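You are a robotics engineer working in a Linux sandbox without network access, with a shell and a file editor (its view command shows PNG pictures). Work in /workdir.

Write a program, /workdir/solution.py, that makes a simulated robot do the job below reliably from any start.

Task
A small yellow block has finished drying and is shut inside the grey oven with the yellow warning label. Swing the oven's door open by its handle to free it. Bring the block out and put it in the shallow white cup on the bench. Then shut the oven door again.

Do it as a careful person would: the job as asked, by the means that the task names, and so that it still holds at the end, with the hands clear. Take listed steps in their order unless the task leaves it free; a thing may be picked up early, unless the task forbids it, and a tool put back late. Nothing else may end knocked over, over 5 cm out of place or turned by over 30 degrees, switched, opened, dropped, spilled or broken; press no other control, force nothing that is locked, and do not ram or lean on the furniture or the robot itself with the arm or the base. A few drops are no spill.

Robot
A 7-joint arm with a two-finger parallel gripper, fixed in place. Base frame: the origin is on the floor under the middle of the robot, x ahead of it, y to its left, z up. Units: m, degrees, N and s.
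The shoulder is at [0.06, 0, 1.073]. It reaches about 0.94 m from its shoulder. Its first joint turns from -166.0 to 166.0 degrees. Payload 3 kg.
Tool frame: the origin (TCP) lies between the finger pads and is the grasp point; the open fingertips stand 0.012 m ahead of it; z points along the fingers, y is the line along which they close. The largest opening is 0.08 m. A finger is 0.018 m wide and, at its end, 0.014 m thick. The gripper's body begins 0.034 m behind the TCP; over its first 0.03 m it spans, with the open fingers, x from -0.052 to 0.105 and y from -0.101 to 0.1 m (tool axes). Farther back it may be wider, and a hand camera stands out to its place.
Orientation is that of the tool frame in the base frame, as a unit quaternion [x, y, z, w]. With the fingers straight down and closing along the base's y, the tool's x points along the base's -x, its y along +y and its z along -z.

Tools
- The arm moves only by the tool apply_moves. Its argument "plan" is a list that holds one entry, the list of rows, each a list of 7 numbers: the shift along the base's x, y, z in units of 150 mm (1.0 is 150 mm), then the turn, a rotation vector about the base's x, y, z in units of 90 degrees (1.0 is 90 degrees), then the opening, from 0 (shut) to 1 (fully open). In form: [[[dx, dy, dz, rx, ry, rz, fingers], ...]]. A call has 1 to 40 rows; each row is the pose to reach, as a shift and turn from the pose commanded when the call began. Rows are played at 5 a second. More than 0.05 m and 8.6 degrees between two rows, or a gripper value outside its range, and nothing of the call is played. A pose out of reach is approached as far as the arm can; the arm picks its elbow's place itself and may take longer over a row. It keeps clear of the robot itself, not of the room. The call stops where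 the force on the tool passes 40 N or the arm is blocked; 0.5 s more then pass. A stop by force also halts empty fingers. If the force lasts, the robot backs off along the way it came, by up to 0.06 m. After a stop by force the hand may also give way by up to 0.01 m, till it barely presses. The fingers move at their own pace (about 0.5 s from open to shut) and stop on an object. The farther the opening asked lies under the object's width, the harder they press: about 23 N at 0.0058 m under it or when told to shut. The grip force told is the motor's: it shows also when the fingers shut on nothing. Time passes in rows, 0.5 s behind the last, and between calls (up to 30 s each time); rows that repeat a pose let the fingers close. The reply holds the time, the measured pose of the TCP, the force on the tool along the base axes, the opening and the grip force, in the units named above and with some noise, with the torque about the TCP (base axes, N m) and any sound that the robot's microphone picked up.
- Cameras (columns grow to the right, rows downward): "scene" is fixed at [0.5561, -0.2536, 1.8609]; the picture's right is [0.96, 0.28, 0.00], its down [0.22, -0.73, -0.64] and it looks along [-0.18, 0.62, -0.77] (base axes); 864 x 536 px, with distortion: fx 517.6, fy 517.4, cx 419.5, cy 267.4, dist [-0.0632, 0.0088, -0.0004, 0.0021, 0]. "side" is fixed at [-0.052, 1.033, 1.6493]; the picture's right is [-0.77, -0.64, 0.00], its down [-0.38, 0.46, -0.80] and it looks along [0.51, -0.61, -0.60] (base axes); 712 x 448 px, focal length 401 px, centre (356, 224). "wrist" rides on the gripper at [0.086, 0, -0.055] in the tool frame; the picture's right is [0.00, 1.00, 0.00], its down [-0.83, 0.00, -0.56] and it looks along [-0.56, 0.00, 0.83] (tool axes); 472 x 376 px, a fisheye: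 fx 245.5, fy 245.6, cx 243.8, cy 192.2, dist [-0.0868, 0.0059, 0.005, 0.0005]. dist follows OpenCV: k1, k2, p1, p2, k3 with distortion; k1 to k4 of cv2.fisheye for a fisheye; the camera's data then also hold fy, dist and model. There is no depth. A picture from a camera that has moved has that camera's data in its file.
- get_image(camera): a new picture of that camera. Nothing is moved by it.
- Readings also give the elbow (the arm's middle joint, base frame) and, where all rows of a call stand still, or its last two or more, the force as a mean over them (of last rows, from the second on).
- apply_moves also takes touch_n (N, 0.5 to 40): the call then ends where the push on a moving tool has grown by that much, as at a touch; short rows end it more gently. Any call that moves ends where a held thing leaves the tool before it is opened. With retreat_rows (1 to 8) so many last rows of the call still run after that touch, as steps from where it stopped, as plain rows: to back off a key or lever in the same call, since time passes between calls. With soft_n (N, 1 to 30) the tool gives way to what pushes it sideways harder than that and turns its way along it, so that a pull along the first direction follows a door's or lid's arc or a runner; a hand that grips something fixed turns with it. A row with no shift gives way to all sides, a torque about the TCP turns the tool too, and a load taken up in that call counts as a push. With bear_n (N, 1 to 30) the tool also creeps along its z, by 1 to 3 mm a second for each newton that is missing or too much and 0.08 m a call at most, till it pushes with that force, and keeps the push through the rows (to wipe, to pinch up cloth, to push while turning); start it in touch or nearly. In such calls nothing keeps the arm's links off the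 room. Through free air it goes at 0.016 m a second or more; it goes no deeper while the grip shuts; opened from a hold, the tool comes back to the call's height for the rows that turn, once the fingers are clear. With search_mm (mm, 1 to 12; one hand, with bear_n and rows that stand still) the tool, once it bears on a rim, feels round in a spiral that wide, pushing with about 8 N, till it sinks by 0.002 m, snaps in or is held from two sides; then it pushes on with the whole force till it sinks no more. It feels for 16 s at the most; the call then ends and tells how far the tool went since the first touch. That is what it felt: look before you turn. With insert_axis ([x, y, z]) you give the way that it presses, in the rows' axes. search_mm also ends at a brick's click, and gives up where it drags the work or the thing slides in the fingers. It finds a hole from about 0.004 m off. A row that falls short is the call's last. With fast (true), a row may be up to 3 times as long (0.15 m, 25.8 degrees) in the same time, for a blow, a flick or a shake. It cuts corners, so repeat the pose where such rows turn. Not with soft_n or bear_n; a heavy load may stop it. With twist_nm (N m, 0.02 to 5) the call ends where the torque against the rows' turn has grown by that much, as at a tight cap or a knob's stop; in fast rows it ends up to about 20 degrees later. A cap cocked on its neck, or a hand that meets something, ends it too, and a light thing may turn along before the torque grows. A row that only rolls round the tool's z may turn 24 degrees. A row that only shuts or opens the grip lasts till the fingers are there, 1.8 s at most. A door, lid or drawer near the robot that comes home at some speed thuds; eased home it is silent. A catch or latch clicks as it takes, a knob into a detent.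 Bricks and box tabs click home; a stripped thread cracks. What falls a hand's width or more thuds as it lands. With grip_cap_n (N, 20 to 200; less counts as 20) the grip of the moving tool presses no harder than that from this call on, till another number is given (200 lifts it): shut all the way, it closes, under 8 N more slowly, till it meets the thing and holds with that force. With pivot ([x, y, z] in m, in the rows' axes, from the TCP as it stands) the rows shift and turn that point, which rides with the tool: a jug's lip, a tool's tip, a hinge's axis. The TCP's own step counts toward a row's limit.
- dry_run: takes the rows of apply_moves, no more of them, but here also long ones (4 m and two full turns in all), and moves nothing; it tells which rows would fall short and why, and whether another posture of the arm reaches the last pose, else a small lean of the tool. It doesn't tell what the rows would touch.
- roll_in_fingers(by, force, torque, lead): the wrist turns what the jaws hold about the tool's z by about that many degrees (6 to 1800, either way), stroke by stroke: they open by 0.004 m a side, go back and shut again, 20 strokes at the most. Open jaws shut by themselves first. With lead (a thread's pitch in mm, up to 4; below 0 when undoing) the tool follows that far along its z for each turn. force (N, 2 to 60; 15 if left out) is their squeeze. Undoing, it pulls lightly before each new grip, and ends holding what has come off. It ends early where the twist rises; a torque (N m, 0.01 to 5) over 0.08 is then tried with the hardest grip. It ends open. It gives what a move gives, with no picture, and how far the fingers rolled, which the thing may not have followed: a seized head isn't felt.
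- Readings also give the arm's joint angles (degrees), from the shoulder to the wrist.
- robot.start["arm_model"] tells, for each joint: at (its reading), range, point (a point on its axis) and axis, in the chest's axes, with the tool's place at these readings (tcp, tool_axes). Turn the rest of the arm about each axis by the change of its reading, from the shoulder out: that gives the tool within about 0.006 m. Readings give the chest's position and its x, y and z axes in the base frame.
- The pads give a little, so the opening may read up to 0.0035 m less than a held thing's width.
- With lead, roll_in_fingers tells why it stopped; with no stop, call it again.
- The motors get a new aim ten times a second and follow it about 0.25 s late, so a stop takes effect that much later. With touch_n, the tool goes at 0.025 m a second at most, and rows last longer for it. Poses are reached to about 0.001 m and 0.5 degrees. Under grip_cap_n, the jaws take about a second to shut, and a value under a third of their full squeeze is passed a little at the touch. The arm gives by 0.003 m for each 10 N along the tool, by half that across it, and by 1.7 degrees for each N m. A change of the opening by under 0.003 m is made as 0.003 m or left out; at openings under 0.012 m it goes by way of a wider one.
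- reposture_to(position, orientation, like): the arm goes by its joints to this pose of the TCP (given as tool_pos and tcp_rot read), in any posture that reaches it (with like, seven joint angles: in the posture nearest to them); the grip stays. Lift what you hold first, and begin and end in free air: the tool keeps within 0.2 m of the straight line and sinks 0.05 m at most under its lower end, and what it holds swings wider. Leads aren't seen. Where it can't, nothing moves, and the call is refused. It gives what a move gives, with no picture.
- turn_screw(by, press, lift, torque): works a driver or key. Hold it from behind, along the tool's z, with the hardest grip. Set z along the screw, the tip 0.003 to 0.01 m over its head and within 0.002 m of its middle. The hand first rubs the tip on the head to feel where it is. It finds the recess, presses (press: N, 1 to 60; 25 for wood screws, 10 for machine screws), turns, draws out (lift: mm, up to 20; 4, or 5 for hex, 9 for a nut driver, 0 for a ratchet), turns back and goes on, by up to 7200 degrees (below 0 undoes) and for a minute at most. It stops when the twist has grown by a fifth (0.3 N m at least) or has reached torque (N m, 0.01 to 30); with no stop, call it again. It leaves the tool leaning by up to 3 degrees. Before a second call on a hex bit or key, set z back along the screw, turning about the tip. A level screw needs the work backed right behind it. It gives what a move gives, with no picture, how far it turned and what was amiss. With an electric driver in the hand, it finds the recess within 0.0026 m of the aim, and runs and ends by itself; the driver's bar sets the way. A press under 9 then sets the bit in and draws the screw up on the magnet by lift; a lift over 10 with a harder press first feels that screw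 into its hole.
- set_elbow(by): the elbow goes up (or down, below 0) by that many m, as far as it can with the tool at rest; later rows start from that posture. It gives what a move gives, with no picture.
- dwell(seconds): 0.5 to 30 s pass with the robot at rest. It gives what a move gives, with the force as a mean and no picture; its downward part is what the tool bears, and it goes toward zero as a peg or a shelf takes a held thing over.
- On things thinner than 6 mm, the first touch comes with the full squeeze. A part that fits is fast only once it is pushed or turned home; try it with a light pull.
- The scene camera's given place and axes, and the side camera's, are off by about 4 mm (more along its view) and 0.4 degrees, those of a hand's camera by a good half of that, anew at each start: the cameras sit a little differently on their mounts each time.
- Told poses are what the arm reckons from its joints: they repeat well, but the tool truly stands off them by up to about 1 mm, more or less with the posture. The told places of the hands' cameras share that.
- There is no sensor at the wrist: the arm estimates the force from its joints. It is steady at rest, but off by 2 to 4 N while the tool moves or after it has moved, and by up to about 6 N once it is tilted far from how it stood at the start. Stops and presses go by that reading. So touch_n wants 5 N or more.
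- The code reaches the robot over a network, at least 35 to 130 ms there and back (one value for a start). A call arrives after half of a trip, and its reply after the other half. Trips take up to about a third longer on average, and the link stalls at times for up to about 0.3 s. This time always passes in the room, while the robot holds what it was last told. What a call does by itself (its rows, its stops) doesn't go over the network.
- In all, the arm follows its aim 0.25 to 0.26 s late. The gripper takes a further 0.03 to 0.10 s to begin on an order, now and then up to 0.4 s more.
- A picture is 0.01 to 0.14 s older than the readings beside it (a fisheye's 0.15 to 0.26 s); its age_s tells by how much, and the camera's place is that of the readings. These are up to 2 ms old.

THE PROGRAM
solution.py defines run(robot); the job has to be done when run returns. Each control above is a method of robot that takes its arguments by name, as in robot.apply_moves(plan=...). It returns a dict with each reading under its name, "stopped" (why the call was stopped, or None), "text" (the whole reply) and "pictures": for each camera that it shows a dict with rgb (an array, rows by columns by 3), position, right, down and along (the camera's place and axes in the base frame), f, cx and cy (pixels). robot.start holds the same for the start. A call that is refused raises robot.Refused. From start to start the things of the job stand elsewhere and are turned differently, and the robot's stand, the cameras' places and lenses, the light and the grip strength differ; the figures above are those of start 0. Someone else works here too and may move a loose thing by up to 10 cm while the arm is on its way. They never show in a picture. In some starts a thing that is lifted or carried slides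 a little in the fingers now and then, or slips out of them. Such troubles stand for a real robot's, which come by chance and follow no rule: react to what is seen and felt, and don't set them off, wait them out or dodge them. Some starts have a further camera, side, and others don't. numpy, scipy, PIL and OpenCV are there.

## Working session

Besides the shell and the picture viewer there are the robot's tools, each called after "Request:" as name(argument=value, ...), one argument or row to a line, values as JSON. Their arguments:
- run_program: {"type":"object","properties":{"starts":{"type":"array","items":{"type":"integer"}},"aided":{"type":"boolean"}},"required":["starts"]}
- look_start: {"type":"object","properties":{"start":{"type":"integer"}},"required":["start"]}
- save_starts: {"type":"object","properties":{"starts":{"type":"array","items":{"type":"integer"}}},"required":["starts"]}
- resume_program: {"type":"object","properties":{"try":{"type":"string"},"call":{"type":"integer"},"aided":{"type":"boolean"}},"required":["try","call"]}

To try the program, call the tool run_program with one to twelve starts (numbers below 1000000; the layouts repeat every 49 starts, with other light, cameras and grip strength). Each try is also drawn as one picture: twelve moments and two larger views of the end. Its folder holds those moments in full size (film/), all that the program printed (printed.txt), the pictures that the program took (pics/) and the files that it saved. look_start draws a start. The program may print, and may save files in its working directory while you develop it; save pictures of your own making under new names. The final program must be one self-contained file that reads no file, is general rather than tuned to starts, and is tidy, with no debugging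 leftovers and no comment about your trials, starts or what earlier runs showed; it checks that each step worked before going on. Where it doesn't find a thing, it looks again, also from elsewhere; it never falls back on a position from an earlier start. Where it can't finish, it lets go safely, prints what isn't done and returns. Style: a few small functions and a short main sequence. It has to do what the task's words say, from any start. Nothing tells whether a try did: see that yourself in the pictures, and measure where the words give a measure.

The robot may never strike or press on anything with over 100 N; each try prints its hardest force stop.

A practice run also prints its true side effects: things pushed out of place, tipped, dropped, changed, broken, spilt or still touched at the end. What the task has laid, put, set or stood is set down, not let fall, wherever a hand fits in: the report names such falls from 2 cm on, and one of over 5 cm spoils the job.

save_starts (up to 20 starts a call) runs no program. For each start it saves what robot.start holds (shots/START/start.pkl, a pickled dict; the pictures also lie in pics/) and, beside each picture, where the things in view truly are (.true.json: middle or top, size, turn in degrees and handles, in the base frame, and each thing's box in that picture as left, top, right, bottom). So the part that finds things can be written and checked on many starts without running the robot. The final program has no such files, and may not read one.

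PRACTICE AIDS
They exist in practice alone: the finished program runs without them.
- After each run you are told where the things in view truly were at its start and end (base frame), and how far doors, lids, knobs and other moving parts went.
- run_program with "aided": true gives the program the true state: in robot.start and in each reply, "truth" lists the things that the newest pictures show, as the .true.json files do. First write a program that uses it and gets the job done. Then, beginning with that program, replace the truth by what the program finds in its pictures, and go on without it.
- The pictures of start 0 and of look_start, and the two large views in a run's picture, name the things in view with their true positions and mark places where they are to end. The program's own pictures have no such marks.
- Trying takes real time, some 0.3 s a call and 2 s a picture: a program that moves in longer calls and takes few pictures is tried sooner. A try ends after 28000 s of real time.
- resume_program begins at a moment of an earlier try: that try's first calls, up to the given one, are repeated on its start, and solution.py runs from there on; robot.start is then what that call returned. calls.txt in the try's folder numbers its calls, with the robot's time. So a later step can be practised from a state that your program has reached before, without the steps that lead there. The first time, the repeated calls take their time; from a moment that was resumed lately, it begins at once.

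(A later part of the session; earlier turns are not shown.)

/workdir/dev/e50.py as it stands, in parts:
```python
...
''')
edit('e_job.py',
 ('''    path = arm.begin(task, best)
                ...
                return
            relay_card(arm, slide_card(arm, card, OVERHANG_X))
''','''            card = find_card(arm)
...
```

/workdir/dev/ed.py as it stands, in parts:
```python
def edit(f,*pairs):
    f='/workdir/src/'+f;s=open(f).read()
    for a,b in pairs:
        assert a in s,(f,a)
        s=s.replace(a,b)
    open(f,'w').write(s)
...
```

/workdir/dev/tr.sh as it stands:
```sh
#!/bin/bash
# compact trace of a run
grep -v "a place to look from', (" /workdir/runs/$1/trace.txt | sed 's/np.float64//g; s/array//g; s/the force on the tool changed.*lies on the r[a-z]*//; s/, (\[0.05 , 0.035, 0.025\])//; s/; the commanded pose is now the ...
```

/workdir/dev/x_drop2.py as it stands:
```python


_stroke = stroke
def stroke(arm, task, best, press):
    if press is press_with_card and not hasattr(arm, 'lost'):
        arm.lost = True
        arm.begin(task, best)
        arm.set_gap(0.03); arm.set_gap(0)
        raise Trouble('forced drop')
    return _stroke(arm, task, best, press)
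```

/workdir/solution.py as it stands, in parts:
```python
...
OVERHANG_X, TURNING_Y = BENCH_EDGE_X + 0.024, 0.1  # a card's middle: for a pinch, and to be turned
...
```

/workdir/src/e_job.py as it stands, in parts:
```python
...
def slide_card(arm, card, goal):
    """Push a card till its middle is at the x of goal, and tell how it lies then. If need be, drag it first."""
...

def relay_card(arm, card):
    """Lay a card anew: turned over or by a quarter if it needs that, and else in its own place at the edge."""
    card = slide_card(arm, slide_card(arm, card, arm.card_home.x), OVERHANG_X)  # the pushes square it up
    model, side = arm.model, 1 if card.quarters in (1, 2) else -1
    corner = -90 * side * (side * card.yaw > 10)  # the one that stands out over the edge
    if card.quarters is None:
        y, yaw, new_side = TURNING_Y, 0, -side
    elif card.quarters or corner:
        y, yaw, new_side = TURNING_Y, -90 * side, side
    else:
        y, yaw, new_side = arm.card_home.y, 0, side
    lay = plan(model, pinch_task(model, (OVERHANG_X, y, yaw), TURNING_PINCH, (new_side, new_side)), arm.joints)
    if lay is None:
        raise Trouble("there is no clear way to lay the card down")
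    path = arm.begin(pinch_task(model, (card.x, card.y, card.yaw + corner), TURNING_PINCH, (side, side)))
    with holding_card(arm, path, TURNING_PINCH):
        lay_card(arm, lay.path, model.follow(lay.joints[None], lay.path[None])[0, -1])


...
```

Request:
run_program(
  starts=[1,11,12,29,37,19],
)

```text
start 1: the program ran to its end; ended at 659 s after 314 calls; force stops 0; side effects: sample was pushed out of place; sample was dropped, not set down; picture: runs/049_start1/film.png
truly, at the start (base frame, m): drying oven door middle [0.869, 0.152, 1.073], turned to 0.0 degrees (shut 0.0, open 110.0); glue cup top [0.802, 0.45, 0.804], turned 108.0 degrees
truly, at the end (base frame, m): drying oven door middle [0.869, 0.152, 1.073], turned to -0.0 degrees (shut 0.0, open 110.0); glue block middle [0.802, 0.451, 0.816], turned 27.0 degrees; glue cup top [0.802, 0.45, 0.804], turned 108.0 degrees; board sample middle [0.614, 0.219, 0.802], turned 176.0 degrees; drying oven power switch middle [0.873, 0.3, 0.864], turned to -12.0 degrees (shut -12.0, open 12.0); glue cup middle [0.802, 0.45, 0.823], turned 108.0 degrees
truly, parts that move: drying oven door turns from 0 (shut) to 110 (open) degrees: 0 at the start, 0 to 104.6 on the way, -0 at the end; drying oven power switch turns from -12 (shut) to 12 (open) degrees: -12 at the start, -12 to -12 on the way, -12 at the end; small made-up carton front flap turns from 0 (shut) to 150 (open) degrees: 100 at the start, 100 to 100 on the way, 100 at the end; sample balance side door slides from 0 (shut) to 108 (open) mm: 0 at the start, 0 to 0 on the way, 0 at the end; sample balance tare button slides from 0 (shut) to 2 (open) mm: -0 at the start, -0 to -0 on the way, -0 at the end; small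 made-up carton left flap turns from 0 (shut) to 150 (open) degrees: 100 at the start, 100 to 100 on the way, 100 at the end; pressure gauge needle turns from 0 (shut) to 270 (open) degrees: -0 at the start, -0 to -0 on the way, -0 at the end; sample clamp lever turns from 0 (shut) to 80 (open) degrees: 0 at the start, 0 to 0 on the way, 0 at the end
Trouble with the block: forced drop
The block lies in the cup and the oven is shut.
Trouble with the cardboard sample: there is no clear way to take the card
Trouble with the cardboard sample: there is no clear way to take the card
Trouble with the cardboard sample: there is no clear way to take the card
Trouble with the cardboard sample: there is no clear way to take the card
Trouble with the cardboard sample: there is no clear way to take the card
Trouble with the cardboard sample: there is no clear way to take the card
Trouble with the cardboard sample: there is no clear way to take the card
Trouble with the cardboard sample: there is no clear way to take the card
Trouble with the cardboard sample: there is no clear way to take the card
Trouble with the cardboard sample: there is no clear way to take the card
Trouble with the cardboard sample: there is no clear way to take the card
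Trouble with the cardboard sample: there is no clear way to take the card
Not done: put the cardboard sample back (it does not lie as it did).

start 11: the program ran to its end; ended at 635 s after 317 calls; force stops 0; side effects: sample tipped; sample was pushed out of place; sample was dropped, not set down; picture: runs/049_start11/film.png
truly, at the start (base frame, m): drying oven door middle [0.869, 0.202, 1.073], turned to 0.0 degrees (shut 0.0, open 110.0); glue cup top [0.74, 0.425, 0.804], turned -79.0 degrees
truly, at the end (base frame, m): drying oven door middle [0.869, 0.202, 1.073], turned to 0.0 degrees (shut 0.0, open 110.0); glue block middle [0.742, 0.424, 0.816], turned 119.0 degrees; glue cup top [0.743, 0.424, 0.804], turned -79.0 degrees; board sample middle [0.616, 0.18, 0.802], turned 176.0 degrees; glue cup middle [0.743, 0.424, 0.823], turned -79.0 degrees; drying oven power switch middle [0.873, 0.35, 0.864], turned to -12.0 degrees (shut -12.0, open 12.0); board sample middle [0.688, -0.13, 0.802], turned -90.0 degrees
truly, parts that move: drying oven door turns from 0 (shut) to 110 (open) degrees: 0 at the start, 0 to 105 on the way, 0 at the end; drying oven power switch turns from -12 (shut) to 12 (open) degrees: -12 at the start, -12 to -12 on the way, -12 at the end; small made-up carton front flap turns from 0 (shut) to 150 (open) degrees: 100 at the start, 100 to 100 on the way, 100 at the end; sample balance side door slides from 0 (shut) to 108 (open) mm: 0 at the start, 0 to 0 on the way, 0 at the end; sample balance tare button slides from 0 (shut) to 2 (open) mm: -0 at the start, -0 to -0 on the way, -0 at the end; pressure gauge needle turns from 0 (shut) to 270 (open) degrees: -0 at the start, -0 to -0 on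 the way, -0 at the end; sample clamp lever turns from 0 (shut) to 80 (open) degrees: 0 at the start, 0 to 0 on the way, 0 at the end; small made-up carton right flap turns from 0 (shut) to 150 (open) degrees: 100 at the start, 100 to 100 on the way, 100 at the end
Trouble with the block: forced drop
The block lies in the cup and the oven is shut.
Trouble with the cardboard sample: there is no clear way to take the card
Trouble with the cardboard sample: there is no clear way to take the card
Trouble with the cardboard sample: there is no clear way to take the card
Trouble with the cardboard sample: there is no clear way to take the card
Trouble with the cardboard sample: there is no clear way to take the card
Trouble with the cardboard sample: there is no clear way to take the card
Trouble with the cardboard sample: there is no clear way to take the card
Trouble with the cardboard sample: there is no clear way to take the card
Trouble with the cardboard sample: there is no clear way to take the card
Trouble with the cardboard sample: there is no clear way to take the card
Trouble with the cardboard sample: there is no clear way to take the card
Trouble with the cardboard sample: there is no clear way to take the card
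Not done: put the cardboard sample back (it does not lie as it did).

start 12: the program ran to its end; ended at 666 s after 320 calls; force stops 0; side effects: sample was pushed out of place; sample was dropped, not set down; picture: runs/049_start12/film.png
truly, at the start (base frame, m): drying oven door middle [0.819, 0.152, 1.073], turned to 0.0 degrees (shut 0.0, open 110.0); glue cup top [0.63, 0.514, 0.804], turned -11.0 degrees
truly, at the end (base frame, m): drying oven door middle [0.819, 0.152, 1.073], turned to -0.0 degrees (shut 0.0, open 110.0); glue block middle [0.63, 0.512, 0.816], turned -159.0 degrees; glue cup top [0.63, 0.514, 0.804], turned -10.0 degrees; board sample middle [0.565, 0.176, 0.802], turned 174.0 degrees; drying oven power switch middle [0.823, 0.3, 0.864], turned to -12.0 degrees (shut -12.0, open 12.0); glue cup middle [0.63, 0.514, 0.823], turned -10.0 degrees; board sample middle [0.638, -0.18, 0.802], turned -90.0 degrees
truly, parts that move: drying oven door turns from 0 (shut) to 110 (open) degrees: 0 at the start, 0 to 105.1 on the way, -0 at the end; drying oven power switch turns from -12 (shut) to 12 (open) degrees: -12 at the start, -12 to -12 on the way, -12 at the end; small made-up carton front flap turns from 0 (shut) to 150 (open) degrees: 100 at the start, 100 to 100 on the way, 100 at the end; sample balance side door slides from 0 (shut) to 108 (open) mm: 0 at the start, 0 to 0 on the way, 0 at the end; sample balance tare button slides from 0 (shut) to 2 (open) mm: -0 at the start, -0 to -0 on the way, -0 at the end; sample clamp lever turns from 0 (shut) to 80 (open) degrees: 0 at the start, 0 to 0 on the way, 0 at the end; small made-up carton right flap turns from 0 (shut) to 150 (open) degrees: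 100 at the start, 100 to 100 on the way, 100 at the end; drying oven wall switch turns from -12 (shut) to 12 (open) degrees: 12 at the start, 12 to 12 on the way, 12 at the end
Trouble with the block: forced drop
Trouble with the block: the arm was stopped on its way: stopped in row 13: the force on the tool changed by as much as was asked; the commanded pose now lies on the row's line, as far along as the tool got
The block lies in the cup and the oven is shut.
Trouble with the cardboard sample: there is no clear way to take the card
Trouble with the cardboard sample: there is no clear way to take the card
Trouble with the cardboard sample: there is no clear way to take the card
Trouble with the cardboard sample: there is no clear way to take the card
Trouble with the cardboard sample: there is no clear way to take the card
Trouble with the cardboard sample: there is no clear way to take the card
Trouble with the cardboard sample: there is no clear way to take the card
Trouble with the cardboard sample: there is no clear way to take the card
Trouble with the cardboard sample: there is no clear way to take the card
Trouble with the cardboard sample: there is no clear way to take the card
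Trouble with the cardboard sample: there is no clear way to take the card
Trouble with the cardboard sample: there is no clear way to take the card
Not done: put the cardboard sample back (it does not lie as it did).

start 29: the program ran to its end; ended at 817 s after 412 calls; force stops 0; side effects: sample was dropped, not set down; picture: runs/049_start29/film.png
truly, at the start (base frame, m): drying oven door middle [0.651, -0.506, 1.073], turned to 0.0 degrees (shut 0.0, open 110.0); glue cup top [0.85, -0.243, 0.804], turned 39.0 degrees
truly, at the end (base frame, m): drying oven door middle [0.651, -0.506, 1.073], turned to -0.0 degrees (shut 0.0, open 110.0); glue block middle [0.847, -0.245, 0.816], turned 15.0 degrees; glue cup top [0.85, -0.243, 0.804], turned 39.0 degrees; board sample middle [0.139, -0.758, 0.802], turned -134.0 degrees; pressure gauge needle middle [0.256, -0.842, 0.875], turned to -0.0 degrees (shut 0.0, open 270.0); pump button middle [0.187, -0.936, 0.895], slid to -0.0 (shut 0.0, open 0.003); gauge zero button middle [0.144, -0.979, 0.895], slid to -0.0 (shut 0.0, open 0.003); board sample middle [0.006, -0.897, 0.802], turned -135.0 degrees; board sample middle [0.288, -0.614, 0.802], turned -135.0 degrees; board strength tester power switch middle [0.097, -1.024, 0.894], turned to -12.0 degrees (shut -12.0, open 12.0); sample clamp ring middle [0.288, -1.038, 1.042], slid to 0.0 (shut 0.0, open 0.042); sample clamp lever middle [0.314, -1.064, 1.232], turned to 0.0 degrees (shut 0.0, open 80.0)
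truly, parts that move: drying oven door turns from 0 (shut) to 110 (open) degrees: 0 at the start, 0 to 104.5 on the way, -0 at the end; small made-up carton front flap turns from 0 (shut) to 150 (open) degrees: 100 at the start, 100 to 100 on the way, 100 at the end; drying oven power switch turns from -12 (shut) to 12 (open) degrees: -12 at the start, -12 to -12 on the way, -12 at the end; sample balance side door slides from 0 (shut) to 108 (open) mm: 0 at the start, 0 to 0 on the way, 0 at the end; sample balance tare button slides from 0 (shut) to 2 (open) mm: -0 at the start, -0 to -0 on the way, -0 at the end; pressure gauge needle turns from 0 (shut) to 270 (open) degrees: -0 at the start, -0 to -0 on the way, -0 at the end; sample clamp lever turns from 0 (shut) to 80 (open) degrees: 0 at the start, 0 to 0 on the way, 0 at the end; sample clamp ring slides from 0 (shut) to 42 (open) mm: 0 at the start, 0 to 0 on the way, 0 at the end
Trouble with the block: forced drop
The block lies in the cup and the oven is shut.

start 37: the program ran to its end; ended at 693 s after 342 calls; force stops 0; side effects: sample was pushed out of place; sample was dropped, not set down; picture: runs/049_start37/film.png
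truly, at the start (base frame, m): drying oven door middle [0.869, 0.102, 1.073], turned to 0.0 degrees (shut 0.0, open 110.0); glue cup top [0.663, 0.422, 0.804], turned 8.0 degrees
truly, at the end (base frame, m): drying oven door middle [0.869, 0.102, 1.073], turned to -0.0 degrees (shut 0.0, open 110.0); glue block middle [0.666, 0.419, 0.816], turned 9.0 degrees; glue cup top [0.663, 0.422, 0.804], turned 8.0 degrees; board sample middle [0.618, 0.123, 0.802], turned 173.0 degrees; drying oven power switch middle [0.873, 0.25, 0.864], turned to -12.0 degrees (shut -12.0, open 12.0); glue cup middle [0.663, 0.422, 0.823], turned 8.0 degrees; board sample middle [0.688, -0.23, 0.802], turned -90.0 degrees
truly, parts that move: drying oven door turns from 0 (shut) to 110 (open) degrees: 0 at the start, 0 to 105 on the way, -0 at the end; drying oven power switch turns from -12 (shut) to 12 (open) degrees: -12 at the start, -12 to -12 on the way, -12 at the end; small made-up carton front flap turns from 0 (shut) to 150 (open) degrees: 100 at the start, 100 to 100 on the way, 100 at the end; sample balance side door slides from 0 (shut) to 108 (open) mm: 0 at the start, 0 to 0 on the way, 0 at the end; sample balance tare button slides from 0 (shut) to 2 (open) mm: -0 at the start, -0 to -0 on the way, -0 at the end; sample clamp lever turns from 0 (shut) to 80 (open) degrees: 0 at the start, 0 to 0 on the way, 0 at the end; sample clamp ring slides from 0 (shut) to 42 (open) mm: 0 at the start, 0 to 0 on the way, 0 at the end; pump button slides from 0 (shut) to 3 (open) mm: -0 at the start, -0 to -0 on the way, -0 at the end
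Trouble with the block: forced drop
The block lies in the cup and the oven is shut.
Trouble with the cardboard sample: there is no clear way to take the card
Trouble with the cardboard sample: there is no clear way to take the card
Trouble with the cardboard sample: there is no clear way to take the card
Trouble with the cardboard sample: there is no clear way to take the card
Trouble with the cardboard sample: there is no clear way to take the card
Trouble with the cardboard sample: there is no clear way to take the card
Trouble with the cardboard sample: there is no clear way to take the card
Trouble with the cardboard sample: there is no clear way to take the card
Trouble with the cardboard sample: there is no clear way to take the card
Trouble with the cardboard sample: there is no clear way to take the card
Trouble with the cardboard sample: there is no clear way to take the card
Trouble with the cardboard sample: there is no clear way to take the card
Not done: put the cardboard sample back (it does not lie as it did).

start 19: the program ran to its end; ended at 691 s after 346 calls; force stops 0; side effects: sample was dropped, not set down; picture: runs/049_start19/film.png
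truly, at the start (base frame, m): drying oven door middle [0.869, 0.152, 1.073], turned to 0.0 degrees (shut 0.0, open 110.0); glue cup top [0.734, 0.408, 0.804], turned -107.0 degrees
truly, at the end (base frame, m): drying oven door middle [0.869, 0.152, 1.073], turned to -0.0 degrees (shut 0.0, open 110.0); glue block middle [0.729, 0.408, 0.816], turned 165.0 degrees; glue cup top [0.734, 0.408, 0.804], turned -107.0 degrees; board sample middle [0.688, -0.379, 0.802], turned -90.0 degrees; pressure gauge needle middle [0.826, -0.365, 0.875], turned to -0.0 degrees (shut 0.0, open 270.0); pump button middle [0.844, -0.48, 0.895], slid to -0.0 (shut 0.0, open 0.003); gauge zero button middle [0.844, -0.54, 0.895], slid to -0.0 (shut 0.0, open 0.003); board sample middle [0.688, -0.18, 0.802], turned -90.0 degrees; board sample middle [0.688, -0.58, 0.802], turned -90.0 degrees; board strength tester power switch middle [0.843, -0.605, 0.894], turned to -12.0 degrees (shut -12.0, open 12.0); sample clamp ring middle [0.988, -0.48, 1.042], slid to 0.0 (shut 0.0, open 0.042); sample clamp lever middle [1.025, -0.48, 1.232], turned to 0.0 degrees (shut 0.0, open 80.0)
truly, parts that move: drying oven door turns from 0 (shut) to 110 (open) degrees: 0 at the start, 0 to 105.2 on the way, -0 at the end; drying oven power switch turns from -12 (shut) to 12 (open) degrees: -12 at the start, -12 to -12 on the way, -12 at the end; small made-up carton front flap turns from 0 (shut) to 150 (open) degrees: 100 at the start, 100 to 100 on the way, 100 at the end; sample balance side door slides from 0 (shut) to 108 (open) mm: 0 at the start, 0 to 0 on the way, 0 at the end; sample balance tare button slides from 0 (shut) to 2 (open) mm: -0 at the start, -0 to -0 on the way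, -0 at the end; pressure gauge needle turns from 0 (shut) to 270 (open) degrees: -0 at the start, -0 to -0 on the way, -0 at the end; small made-up carton right flap turns from 0 (shut) to 150 (open) degrees: 100 at the start, 100 to 100 on the way, 100 at the end; sample clamp ring slides from 0 (shut) to 42 (open) mm: 0 at the start, 0 to 0 on the way, 0 at the end
Trouble with the block: forced drop
The block lies in the cup and the oven is shut.
```

```bash
cd /workdir/dev && python - <<'E'
from ed import *
edit('e_job.py',
('''    model, side = arm.model, 1 if card.quarters in (1, 2) else -1
''','''    card = slide_card(arm, slide_card(arm, card, arm.card_home.x), OVERHANG_X)  # the pushes square it up
    model, side = arm.model, 1 if card.quarters in (1, 2) else -1
'''),
('relay_card(arm, slide_card(arm, card, OVERHANG_X))','relay_card(arm, card)'))
E
sed -i '/^_spot_oven/,$d' x_drop2.py; cd .. && cat src/*.py dev/spy2.py dev/x_drop2.py > solution.py; dev/tr.sh 049_start12 170 | sed -n 1,12p;  dev/tr.sh 049_start12 170 | grep -n -B3 -A6 "stroke TROUBLE"
```

```text
spot_oven None
spot_oven [ 0.811 -0.061  0.015]
10 spot_door ((-0.4), (([0.002, 0.003, 0.798]), (0.0572209706951531)), 'believed 0.0') 0.1s
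15 spot_door ((0.2), (([0.002, 0.002, 0.391]), (0.08332681213435586)), 'believed 0.0') 0.1s
15 find_oven [ 0.813 -0.059  0.661] 4.6s
19 spot_cup [-0.176  0.572  0.845] 0.1s
19 plan ('swing the door', ((0.9), [105.0, 1.178, 38.627, 37.309, 38.14, 7.92, 2.399, -1.383], [50, 15, -26, 91, -8, 39, 22])) 3.1s
36 pull_handle ('Fmax 6', 0.04) 5.0s
41 spot_door ((103.8), (([ -0.002,   0.   , 104.299]), (0.05575996847106206)), 'believed 105.0') 0.1s
46 spot_block (([0.251, 0.271, 1.032]), 158) 0.1s
52 spot_block (([0.251, 0.271, 1.032]), 165) 0.1s
52 plan ('draw the block forward', None) 4.0s
```

Request:
run_program(
  starts=[1,11,12,37,5],
)

```text
start 1: the program ran to its end; ended at 713 s after 262 calls; force stops 1, the hardest at 40 N; side effects: sample was pushed out of place; sample was dropped, not set down; picture: runs/050_start1/film.png
truly, at the start (base frame, m): drying oven door middle [0.869, 0.152, 1.073], turned to 0.0 degrees (shut 0.0, open 110.0); glue cup top [0.802, 0.45, 0.804], turned 108.0 degrees
truly, at the end (base frame, m): drying oven door middle [0.655, -0.107, 1.073], turned to 104.5 degrees (shut 0.0, open 110.0); glue block middle [1.051, 0.001, 1.032], turned -85.0 degrees; glue cup top [0.802, 0.45, 0.804], turned 108.0 degrees; board sample middle [0.794, 0.309, 0.802], turned -163.0 degrees; drying oven power switch middle [0.873, 0.3, 0.864], turned to -12.0 degrees (shut -12.0, open 12.0); glue cup middle [0.802, 0.45, 0.823], turned 108.0 degrees; sample balance tare button middle [0.829, 0.63, 0.861], slid to -0.0 (shut 0.0, open 0.002); sample balance side door middle [0.948, 0.589, 0.992], slid to 0.0 (shut 0.0, open 0.108)
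truly, parts that move: drying oven door turns from 0 (shut) to 110 (open) degrees: 0 at the start, 0 to 104.5 on the way, 104.5 at the end; small made-up carton front flap turns from 0 (shut) to 150 (open) degrees: 100 at the start, 100 to 100 on the way, 100 at the end; drying oven power switch turns from -12 (shut) to 12 (open) degrees: -12 at the start, -12 to -12 on the way, -12 at the end; sample balance side door slides from 0 (shut) to 108 (open) mm: 0 at the start, 0 to 0 on the way, 0 at the end; sample balance tare button slides from 0 (shut) to 2 (open) mm: -0 at the start, -0 to -0 on the way, -0 at the end; drying oven wall switch turns from -12 (shut) to 12 (open) degrees: 12 at the start, 12 to 12 on the way, 12 at the end; sample clamp lever turns from 0 (shut) to 80 (open) degrees: 0 at the start, 0 to 0 on the way, 0 at the end; sample clamp ring slides from 0 (shut) to 42 (open) mm: 0 at the start, 0 to 0 on the way, 0 at the end
Trouble with the block: forced drop
Trouble with the block: there is no clear way to slide a thing along the bench
Trouble with the block: there is no clear way to slide a thing along the bench
Trouble with the block: there is no clear way to slide a thing along the bench
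Trouble with the block: there is no clear way to slide a thing along the bench
Trouble with the block: there is no clear way to slide a thing along the bench
Trouble with the block: there is no clear way to slide a thing along the bench
Trouble with the block: there is no clear way to slide a thing along the bench
Trouble with the block: there is no clear way to slide a thing along the bench
Trouble with the block: the arm was stopped on its way: stopped in row 2: the force on the tool passed its limit at 40 N (the readings are from after the stop); the commanded pose is now the measured one
Trouble with the block: there is no clear way to slide a thing along the bench
Trouble with the block: there is no clear way to slide a thing along the bench
Not done: put the block into the cup, shut the door (the block has not been seen in the cup).
Trouble with the cardboard sample: there is no clear way to slide a thing along the bench
Trouble with the cardboard sample: there is no clear way to slide a thing along the bench
Trouble with the cardboard sample: there is no clear way to slide a thing along the bench
Trouble with the cardboard sample: there is no clear way to slide a thing along the bench
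Trouble with the cardboard sample: there is no clear way to slide a thing along the bench
Trouble with the cardboard sample: there is no clear way to slide a thing along the bench
Trouble with the cardboard sample: there is no clear way to slide a thing along the bench
Trouble with the cardboard sample: there is no clear way to slide a thing along the bench
Trouble with the cardboard sample: there is no clear way to slide a thing along the bench
Trouble with the cardboard sample: there is no clear way to slide a thing along the bench
Trouble with the cardboard sample: there is no clear way to slide a thing along the bench
Trouble with the cardboard sample: there is no clear way to slide a thing along the bench
Not done: put the cardboard sample back (it does not lie as it did).

start 11: the program ran to its end; ended at 742 s after 367 calls; force stops 0; side effects: sample was dropped, not set down; picture: runs/050_start11/film.png
truly, at the start (base frame, m): drying oven door middle [0.869, 0.202, 1.073], turned to 0.0 degrees (shut 0.0, open 110.0); glue cup top [0.74, 0.425, 0.804], turned -79.0 degrees
truly, at the end (base frame, m): drying oven door middle [0.869, 0.202, 1.073], turned to -0.0 degrees (shut 0.0, open 110.0); glue block middle [0.743, 0.42, 0.816], turned 141.0 degrees; glue cup top [0.74, 0.425, 0.804], turned -79.0 degrees; board sample middle [0.69, -0.33, 0.802], turned -90.0 degrees; pressure gauge needle middle [0.826, -0.315, 0.875], turned to -0.0 degrees (shut 0.0, open 270.0); pump button middle [0.844, -0.43, 0.895], slid to -0.0 (shut 0.0, open 0.003); board sample middle [0.688, -0.53, 0.802], turned -90.0 degrees; board sample middle [0.688, -0.13, 0.802], turned -90.0 degrees; board strength tester power switch middle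 [0.843, -0.555, 0.894], turned to -12.0 degrees (shut -12.0, open 12.0); sample clamp ring middle [0.988, -0.43, 1.042], slid to 0.0 (shut 0.0, open 0.042); sample clamp lever middle [1.025, -0.43, 1.232], turned to 0.0 degrees (shut 0.0, open 80.0)
truly, parts that move: drying oven door turns from 0 (shut) to 110 (open) degrees: 0 at the start, 0 to 105.5 on the way, -0 at the end; small made-up carton front flap turns from 0 (shut) to 150 (open) degrees: 100 at the start, 100 to 100 on the way, 100 at the end; drying oven power switch turns from -12 (shut) to 12 (open) degrees: -12 at the start, -12 to -12 on the way, -12 at the end; sample balance side door slides from 0 (shut) to 108 (open) mm: 0 at the start, 0 to 0 on the way, 0 at the end; sample balance tare button slides from 0 (shut) to 2 (open) mm: -0 at the start, -0 to -0 on the way, -0 at the end; pressure gauge needle turns from 0 (shut) to 270 (open) degrees: -0 at the start, -0 to -0 on the way, -0 at the end; sample clamp lever turns from 0 (shut) to 80 (open) degrees: 0 at the start, 0 to 0 on the way, 0 at the end; small made-up carton left flap turns from 0 (shut) to 150 (open) degrees: 100 at the start, 100 to 100 on the way, 100 at the end
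Trouble with the block: forced drop
The block lies in the cup and the oven is shut.

start 12: the program ran to its end; ended at 822 s after 398 calls; force stops 0; side effects: sample was dropped, not set down; picture: runs/050_start12/film.png
truly, at the start (base frame, m): drying oven door middle [0.819, 0.152, 1.073], turned to 0.0 degrees (shut 0.0, open 110.0); glue cup top [0.63, 0.514, 0.804], turned -11.0 degrees
truly, at the end (base frame, m): drying oven door middle [0.819, 0.152, 1.073], turned to 0.0 degrees (shut 0.0, open 110.0); glue block middle [0.631, 0.513, 0.816], turned -149.0 degrees; glue cup top [0.63, 0.514, 0.804], turned -11.0 degrees; board sample middle [0.638, -0.381, 0.802], turned -90.0 degrees; pressure gauge needle middle [0.776, -0.365, 0.875], turned to -0.0 degrees (shut 0.0, open 270.0); pump button middle [0.794, -0.48, 0.895], slid to -0.0 (shut 0.0, open 0.003); board sample middle [0.638, -0.18, 0.802], turned -90.0 degrees; board sample middle [0.638, -0.58, 0.802], turned -90.0 degrees; board strength tester power switch middle [0.792, -0.605, 0.894], turned to -12.0 degrees (shut -12.0, open 12.0); sample clamp ring middle [0.938, -0.48, 1.042], slid to 0.0 (shut 0.0, open 0.042); sample clamp lever middle [0.975, -0.48, 1.232], turned to 0.0 degrees (shut 0.0, open 80.0)
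truly, parts that move: drying oven door turns from 0 (shut) to 110 (open) degrees: 0 at the start, 0 to 105.5 on the way, 0 at the end; small made-up carton front flap turns from 0 (shut) to 150 (open) degrees: 100 at the start, 100 to 100 on the way, 100 at the end; drying oven power switch turns from -12 (shut) to 12 (open) degrees: -12 at the start, -12 to -12 on the way, -12 at the end; sample balance side door slides from 0 (shut) to 108 (open) mm: 0 at the start, 0 to 0 on the way, 0 at the end; sample balance tare button slides from 0 (shut) to 2 (open) mm: -0 at the start, -0 to -0 on the way, -0 at the end; sample clamp lever turns from 0 (shut) to 80 (open) degrees: 0 at the start, 0 to 0 on the way, 0 at the end; small made-up carton right flap turns from 0 (shut) to 150 (open) degrees: 100 at the start, 100 to 100 on the way, 100 at the end; pump button slides from 0 (shut) to 3 (open) mm: -0 at the start, -0 to -0 on the way, -0 at the end
Trouble with the block: forced drop
Trouble with the block: the block is not where it was
The block lies in the cup and the oven is shut.

start 37: the program ran to its end; ended at 813 s after 397 calls; force stops 0; side effects: sample was dropped, not set down; picture: runs/050_start37/film.png
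truly, at the start (base frame, m): drying oven door middle [0.869, 0.102, 1.073], turned to 0.0 degrees (shut 0.0, open 110.0); glue cup top [0.663, 0.422, 0.804], turned 8.0 degrees
truly, at the end (base frame, m): drying oven door middle [0.869, 0.102, 1.073], turned to -0.0 degrees (shut 0.0, open 110.0); glue block middle [0.665, 0.42, 0.816], turned 31.0 degrees; glue cup top [0.663, 0.422, 0.804], turned 8.0 degrees; board sample middle [0.688, -0.427, 0.802], turned -90.0 degrees; pressure gauge needle middle [0.826, -0.415, 0.875], turned to -0.0 degrees (shut 0.0, open 270.0); pump button middle [0.844, -0.53, 0.895], slid to -0.0 (shut 0.0, open 0.003); board sample middle [0.688, -0.23, 0.802], turned -90.0 degrees; board sample middle [0.688, -0.63, 0.802], turned -90.0 degrees; board strength tester power switch middle [0.843, -0.655, 0.894], turned to -12.0 degrees (shut -12.0, open 12.0); sample clamp ring middle [0.988, -0.53, 1.042], slid to 0.0 (shut 0.0, open 0.042); sample clamp lever middle [1.025, -0.53, 1.232], turned to 0.0 degrees (shut 0.0, open 80.0)
truly, parts that move: drying oven door turns from 0 (shut) to 110 (open) degrees: 0 at the start, 0 to 105.1 on the way, -0 at the end; small made-up carton front flap turns from 0 (shut) to 150 (open) degrees: 100 at the start, 100 to 100 on the way, 100 at the end; drying oven power switch turns from -12 (shut) to 12 (open) degrees: -12 at the start, -12 to -12 on the way, -12 at the end; sample balance side door slides from 0 (shut) to 108 (open) mm: 0 at the start, 0 to 0 on the way, 0 at the end; sample balance tare button slides from 0 (shut) to 2 (open) mm: -0 at the start, -0 to -0 on the way, -0 at the end; pressure gauge needle turns from 0 (shut) to 270 (open) degrees: -0 at the start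, -0 to -0 on the way, -0 at the end; sample clamp lever turns from 0 (shut) to 80 (open) degrees: 0 at the start, 0 to 0 on the way, 0 at the end; small made-up carton left flap turns from 0 (shut) to 150 (open) degrees: 100 at the start, 100 to 100 on the way, 100 at the end
Trouble with the block: forced drop
The block lies in the cup and the oven is shut.

start 5: the program ran to its end; ended at 782 s after 390 calls; force stops 0; side effects: sample was dropped, not set down; picture: runs/050_start5/film.png
truly, at the start (base frame, m): drying oven door middle [0.869, 0.202, 1.073], turned to 0.0 degrees (shut 0.0, open 110.0); glue cup top [0.648, 0.496, 0.804], turned -155.0 degrees
truly, at the end (base frame, m): drying oven door middle [0.869, 0.202, 1.073], turned to -0.0 degrees (shut 0.0, open 110.0); glue block middle [0.65, 0.496, 0.816], turned -11.0 degrees; glue cup top [0.648, 0.496, 0.804], turned -155.0 degrees; board sample middle [0.686, -0.331, 0.802], turned -90.0 degrees; pressure gauge needle middle [0.826, -0.315, 0.875], turned to -0.0 degrees (shut 0.0, open 270.0); pump button middle [0.844, -0.43, 0.895], slid to -0.0 (shut 0.0, open 0.003); gauge zero button middle [0.844, -0.49, 0.895], slid to -0.0 (shut 0.0, open 0.003); board sample middle [0.688, -0.13, 0.802], turned -90.0 degrees; board sample middle [0.688, -0.53, 0.802], turned -90.0 degrees; board strength tester power switch middle [0.842, -0.555, 0.894], turned to -12.0 degrees (shut -12.0, open 12.0); sample clamp ring middle [0.988, -0.43, 1.042], slid to 0.0 (shut 0.0, open 0.042); sample clamp lever middle [1.025, -0.43, 1.232], turned to 0.0 degrees (shut 0.0, open 80.0)
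truly, parts that move: drying oven door turns from 0 (shut) to 110 (open) degrees: 0 at the start, 0 to 105.4 on the way, -0 at the end; drying oven power switch turns from -12 (shut) to 12 (open) degrees: -12 at the start, -12 to -12 on the way, -12 at the end; small made-up carton front flap turns from 0 (shut) to 150 (open) degrees: 100 at the start, 100 to 100 on the way, 100 at the end; sample balance side door slides from 0 (shut) to 108 (open) mm: 0 at the start, 0 to 0 on the way, 0 at the end; sample balance tare button slides from 0 (shut) to 2 (open) mm: -0 at the start, -0 to -0 on the way, -0 at the end; sample clamp lever turns from 0 (shut) to 80 (open) degrees: 0 at the start, 0 to 0 on the way, 0 at the end; sample clamp ring slides from 0 (shut) to 42 (open) mm: 0 at the start, 0 to 0 on the way, 0 at the end; pump button slides from 0 (shut) to 3 (open) mm: -0 at the start, -0 to -0 on the way, -0 at the end
Trouble with the block: forced drop
The block lies in the cup and the oven is shut.
```

```bash
cd /workdir; cp -r src dev/src_050; wc -l src/*; cd dev; ./tr.sh 050_start1 200 | tail -60
```

```text
  310 src/a_model.py
  239 src/b_plan.py
  256 src/c_see.py
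  130 src/d_arm.py
  461 src/e_job.py
 1396 total
206 plan ('slide a thing along the bench', None) 3.6s
206 slide TROUBLE there is no clear way to slide a thing along the bench
206 rake TROUBLE there is no clear way to slide a thing along the bench
210 spot_block (([0.193, 0.061, 1.032]), 96) 0.1s
210 plan ('draw the block forward', ((1.6), [-30.602, 81.881, 6.382, 0.004, 0.032, -0.045, 1.0, 0.077, 0.019], [49, 19, -28, 111, -101, 52, -37])) 5.8s
210 plan ('draw the block forward', ((1.5), [-28.988, 76.776, 6.463, 0.004, 0.035, -0.039, 1.0, 0.061, 0.019], [66, 22, -48, 112, -93, 41, -39])) 5.7s
210 plan ('draw the block forward', ((1.4), [-30.316, 73.19, 7.005, 0.004, 0.036, -0.049, 1.0, 0.06, 0.02], [56, 19, -36, 111, -90, 44, -43])) 5.6s
214 spot_card Card(x=(-0.07304341864982579), y=(0.3667360539318777), yaw=(17.940888517058518), quarters=np.int64(3)) 0.0s
214 plan ('slide a thing along the bench', None) 3.3s
214 slide TROUBLE there is no clear way to slide a thing along the bench
214 rake TROUBLE there is no clear way to slide a thing along the bench
218 spot_card Card(x=(-0.07376574201055888), y=(0.3677303870640901), yaw=(18.14417040878203), quarters=np.int64(3)) 0.0s
218 plan ('slide a thing along the bench', None) 3.3s
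218 slide TROUBLE there is no clear way to slide a thing along the bench
218 relay_card TROUBLE there is no clear way to slide a thing along the bench
222 spot_card Card(x=(-0.07361572999257722), y=(0.367519262131946), yaw=(18.115390045291164), quarters=np.int64(3)) 0.0s
222 plan ('slide a thing along the bench', None) 3.0s
222 slide TROUBLE there is no clear way to slide a thing along the bench
222 relay_card TROUBLE there is no clear way to slide a thing along the bench
226 spot_card Card(x=(-0.07308060575742921), y=(0.36721491019503094), yaw=(17.738287784785662), quarters=np.int64(3)) 0.0s
226 plan ('slide a thing along the bench', None) 3.0s
226 slide TROUBLE there is no clear way to slide a thing along the bench
226 relay_card TROUBLE there is no clear way to slide a thing along the bench
230 spot_card Card(x=(-0.07372681238240092), y=(0.36780557091743826), yaw=(18.1216980446834), quarters=np.int64(3)) 0.0s
230 plan ('slide a thing along the bench', None) 2.8s
230 slide TROUBLE there is no clear way to slide a thing along the bench
230 relay_card TROUBLE there is no clear way to slide a thing along the bench
234 spot_card Card(x=(-0.07355672133298229), y=(0.36758302588229497), yaw=(18.08280632207662), quarters=np.int64(3)) 0.0s
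234 plan ('slide a thing along the bench', None) 2.9s
234 slide TROUBLE there is no clear way to slide a thing along the bench
234 relay_card TROUBLE there is no clear way to slide a thing along the bench
238 spot_card Card(x=(-0.07354799159710876), y=(0.3675531548438811), yaw=(18.0840157227888), quarters=np.int64(3)) 0.0s
238 plan ('slide a thing along the bench', None) 3.0s
238 slide TROUBLE there is no clear way to slide a thing along the bench
238 relay_card TROUBLE there is no clear way to slide a thing along the bench
242 spot_card Card(x=(-0.07368929512890612), y=(0.36780428412027943), yaw=(18.111137299141333), quarters=np.int64(3)) 0.1s
242 plan ('slide a thing along the bench', None) 3.0s
242 slide TROUBLE there is no clear way to slide a thing along the bench
242 relay_card TROUBLE there is no clear way to slide a thing along the bench
246 spot_card Card(x=(-0.07347113614823765), y=(0.36754760222116856), yaw=(18.034101407890574), quarters=np.int64(3)) 0.0s
246 plan ('slide a thing along the bench', None) 2.9s
246 slide TROUBLE there is no clear way to slide a thing along the bench
246 relay_card TROUBLE there is no clear way to slide a thing along the bench
250 spot_card Card(x=(-0.07346075507174842), y=(0.3669348343172939), yaw=(18.107600845538464), quarters=np.int64(3)) 0.0s
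250 plan ('slide a thing along the bench', None) 3.1s
250 slide TROUBLE there is no clear way to slide a thing along the bench
250 relay_card TROUBLE there is no clear way to slide a thing along the bench
254 spot_card Card(x=(-0.0737250190536995), y=(0.3676694562530058), yaw=(18.114381182303966), quarters=np.int64(3)) 0.0s
254 plan ('slide a thing along the bench', None) 2.9s
254 slide TROUBLE there is no clear way to slide a thing along the bench
254 relay_card TROUBLE there is no clear way to slide a thing along the bench
258 spot_card Card(x=(-0.07340585351925234), y=(0.36760482611203704), yaw=(18.124490425416937), quarters=np.int64(3)) 0.0s
258 plan ('slide a thing along the bench', None) 2.9s
258 slide TROUBLE there is no clear way to slide a thing along the bench
258 relay_card TROUBLE there is no clear way to slide a thing along the bench
262 spot_card Card(x=(-0.0733926256395131), y=(0.36794284178344977), yaw=(18.10398040844096), quarters=np.int64(3)) 0.0s
262 plan ('slide a thing along the bench', None) 2.9s
262 slide TROUBLE there is no clear way to slide a thing along the bench
262 relay_card TROUBLE there is no clear way to slide a thing along the bench
cpu 387 calls 263
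```

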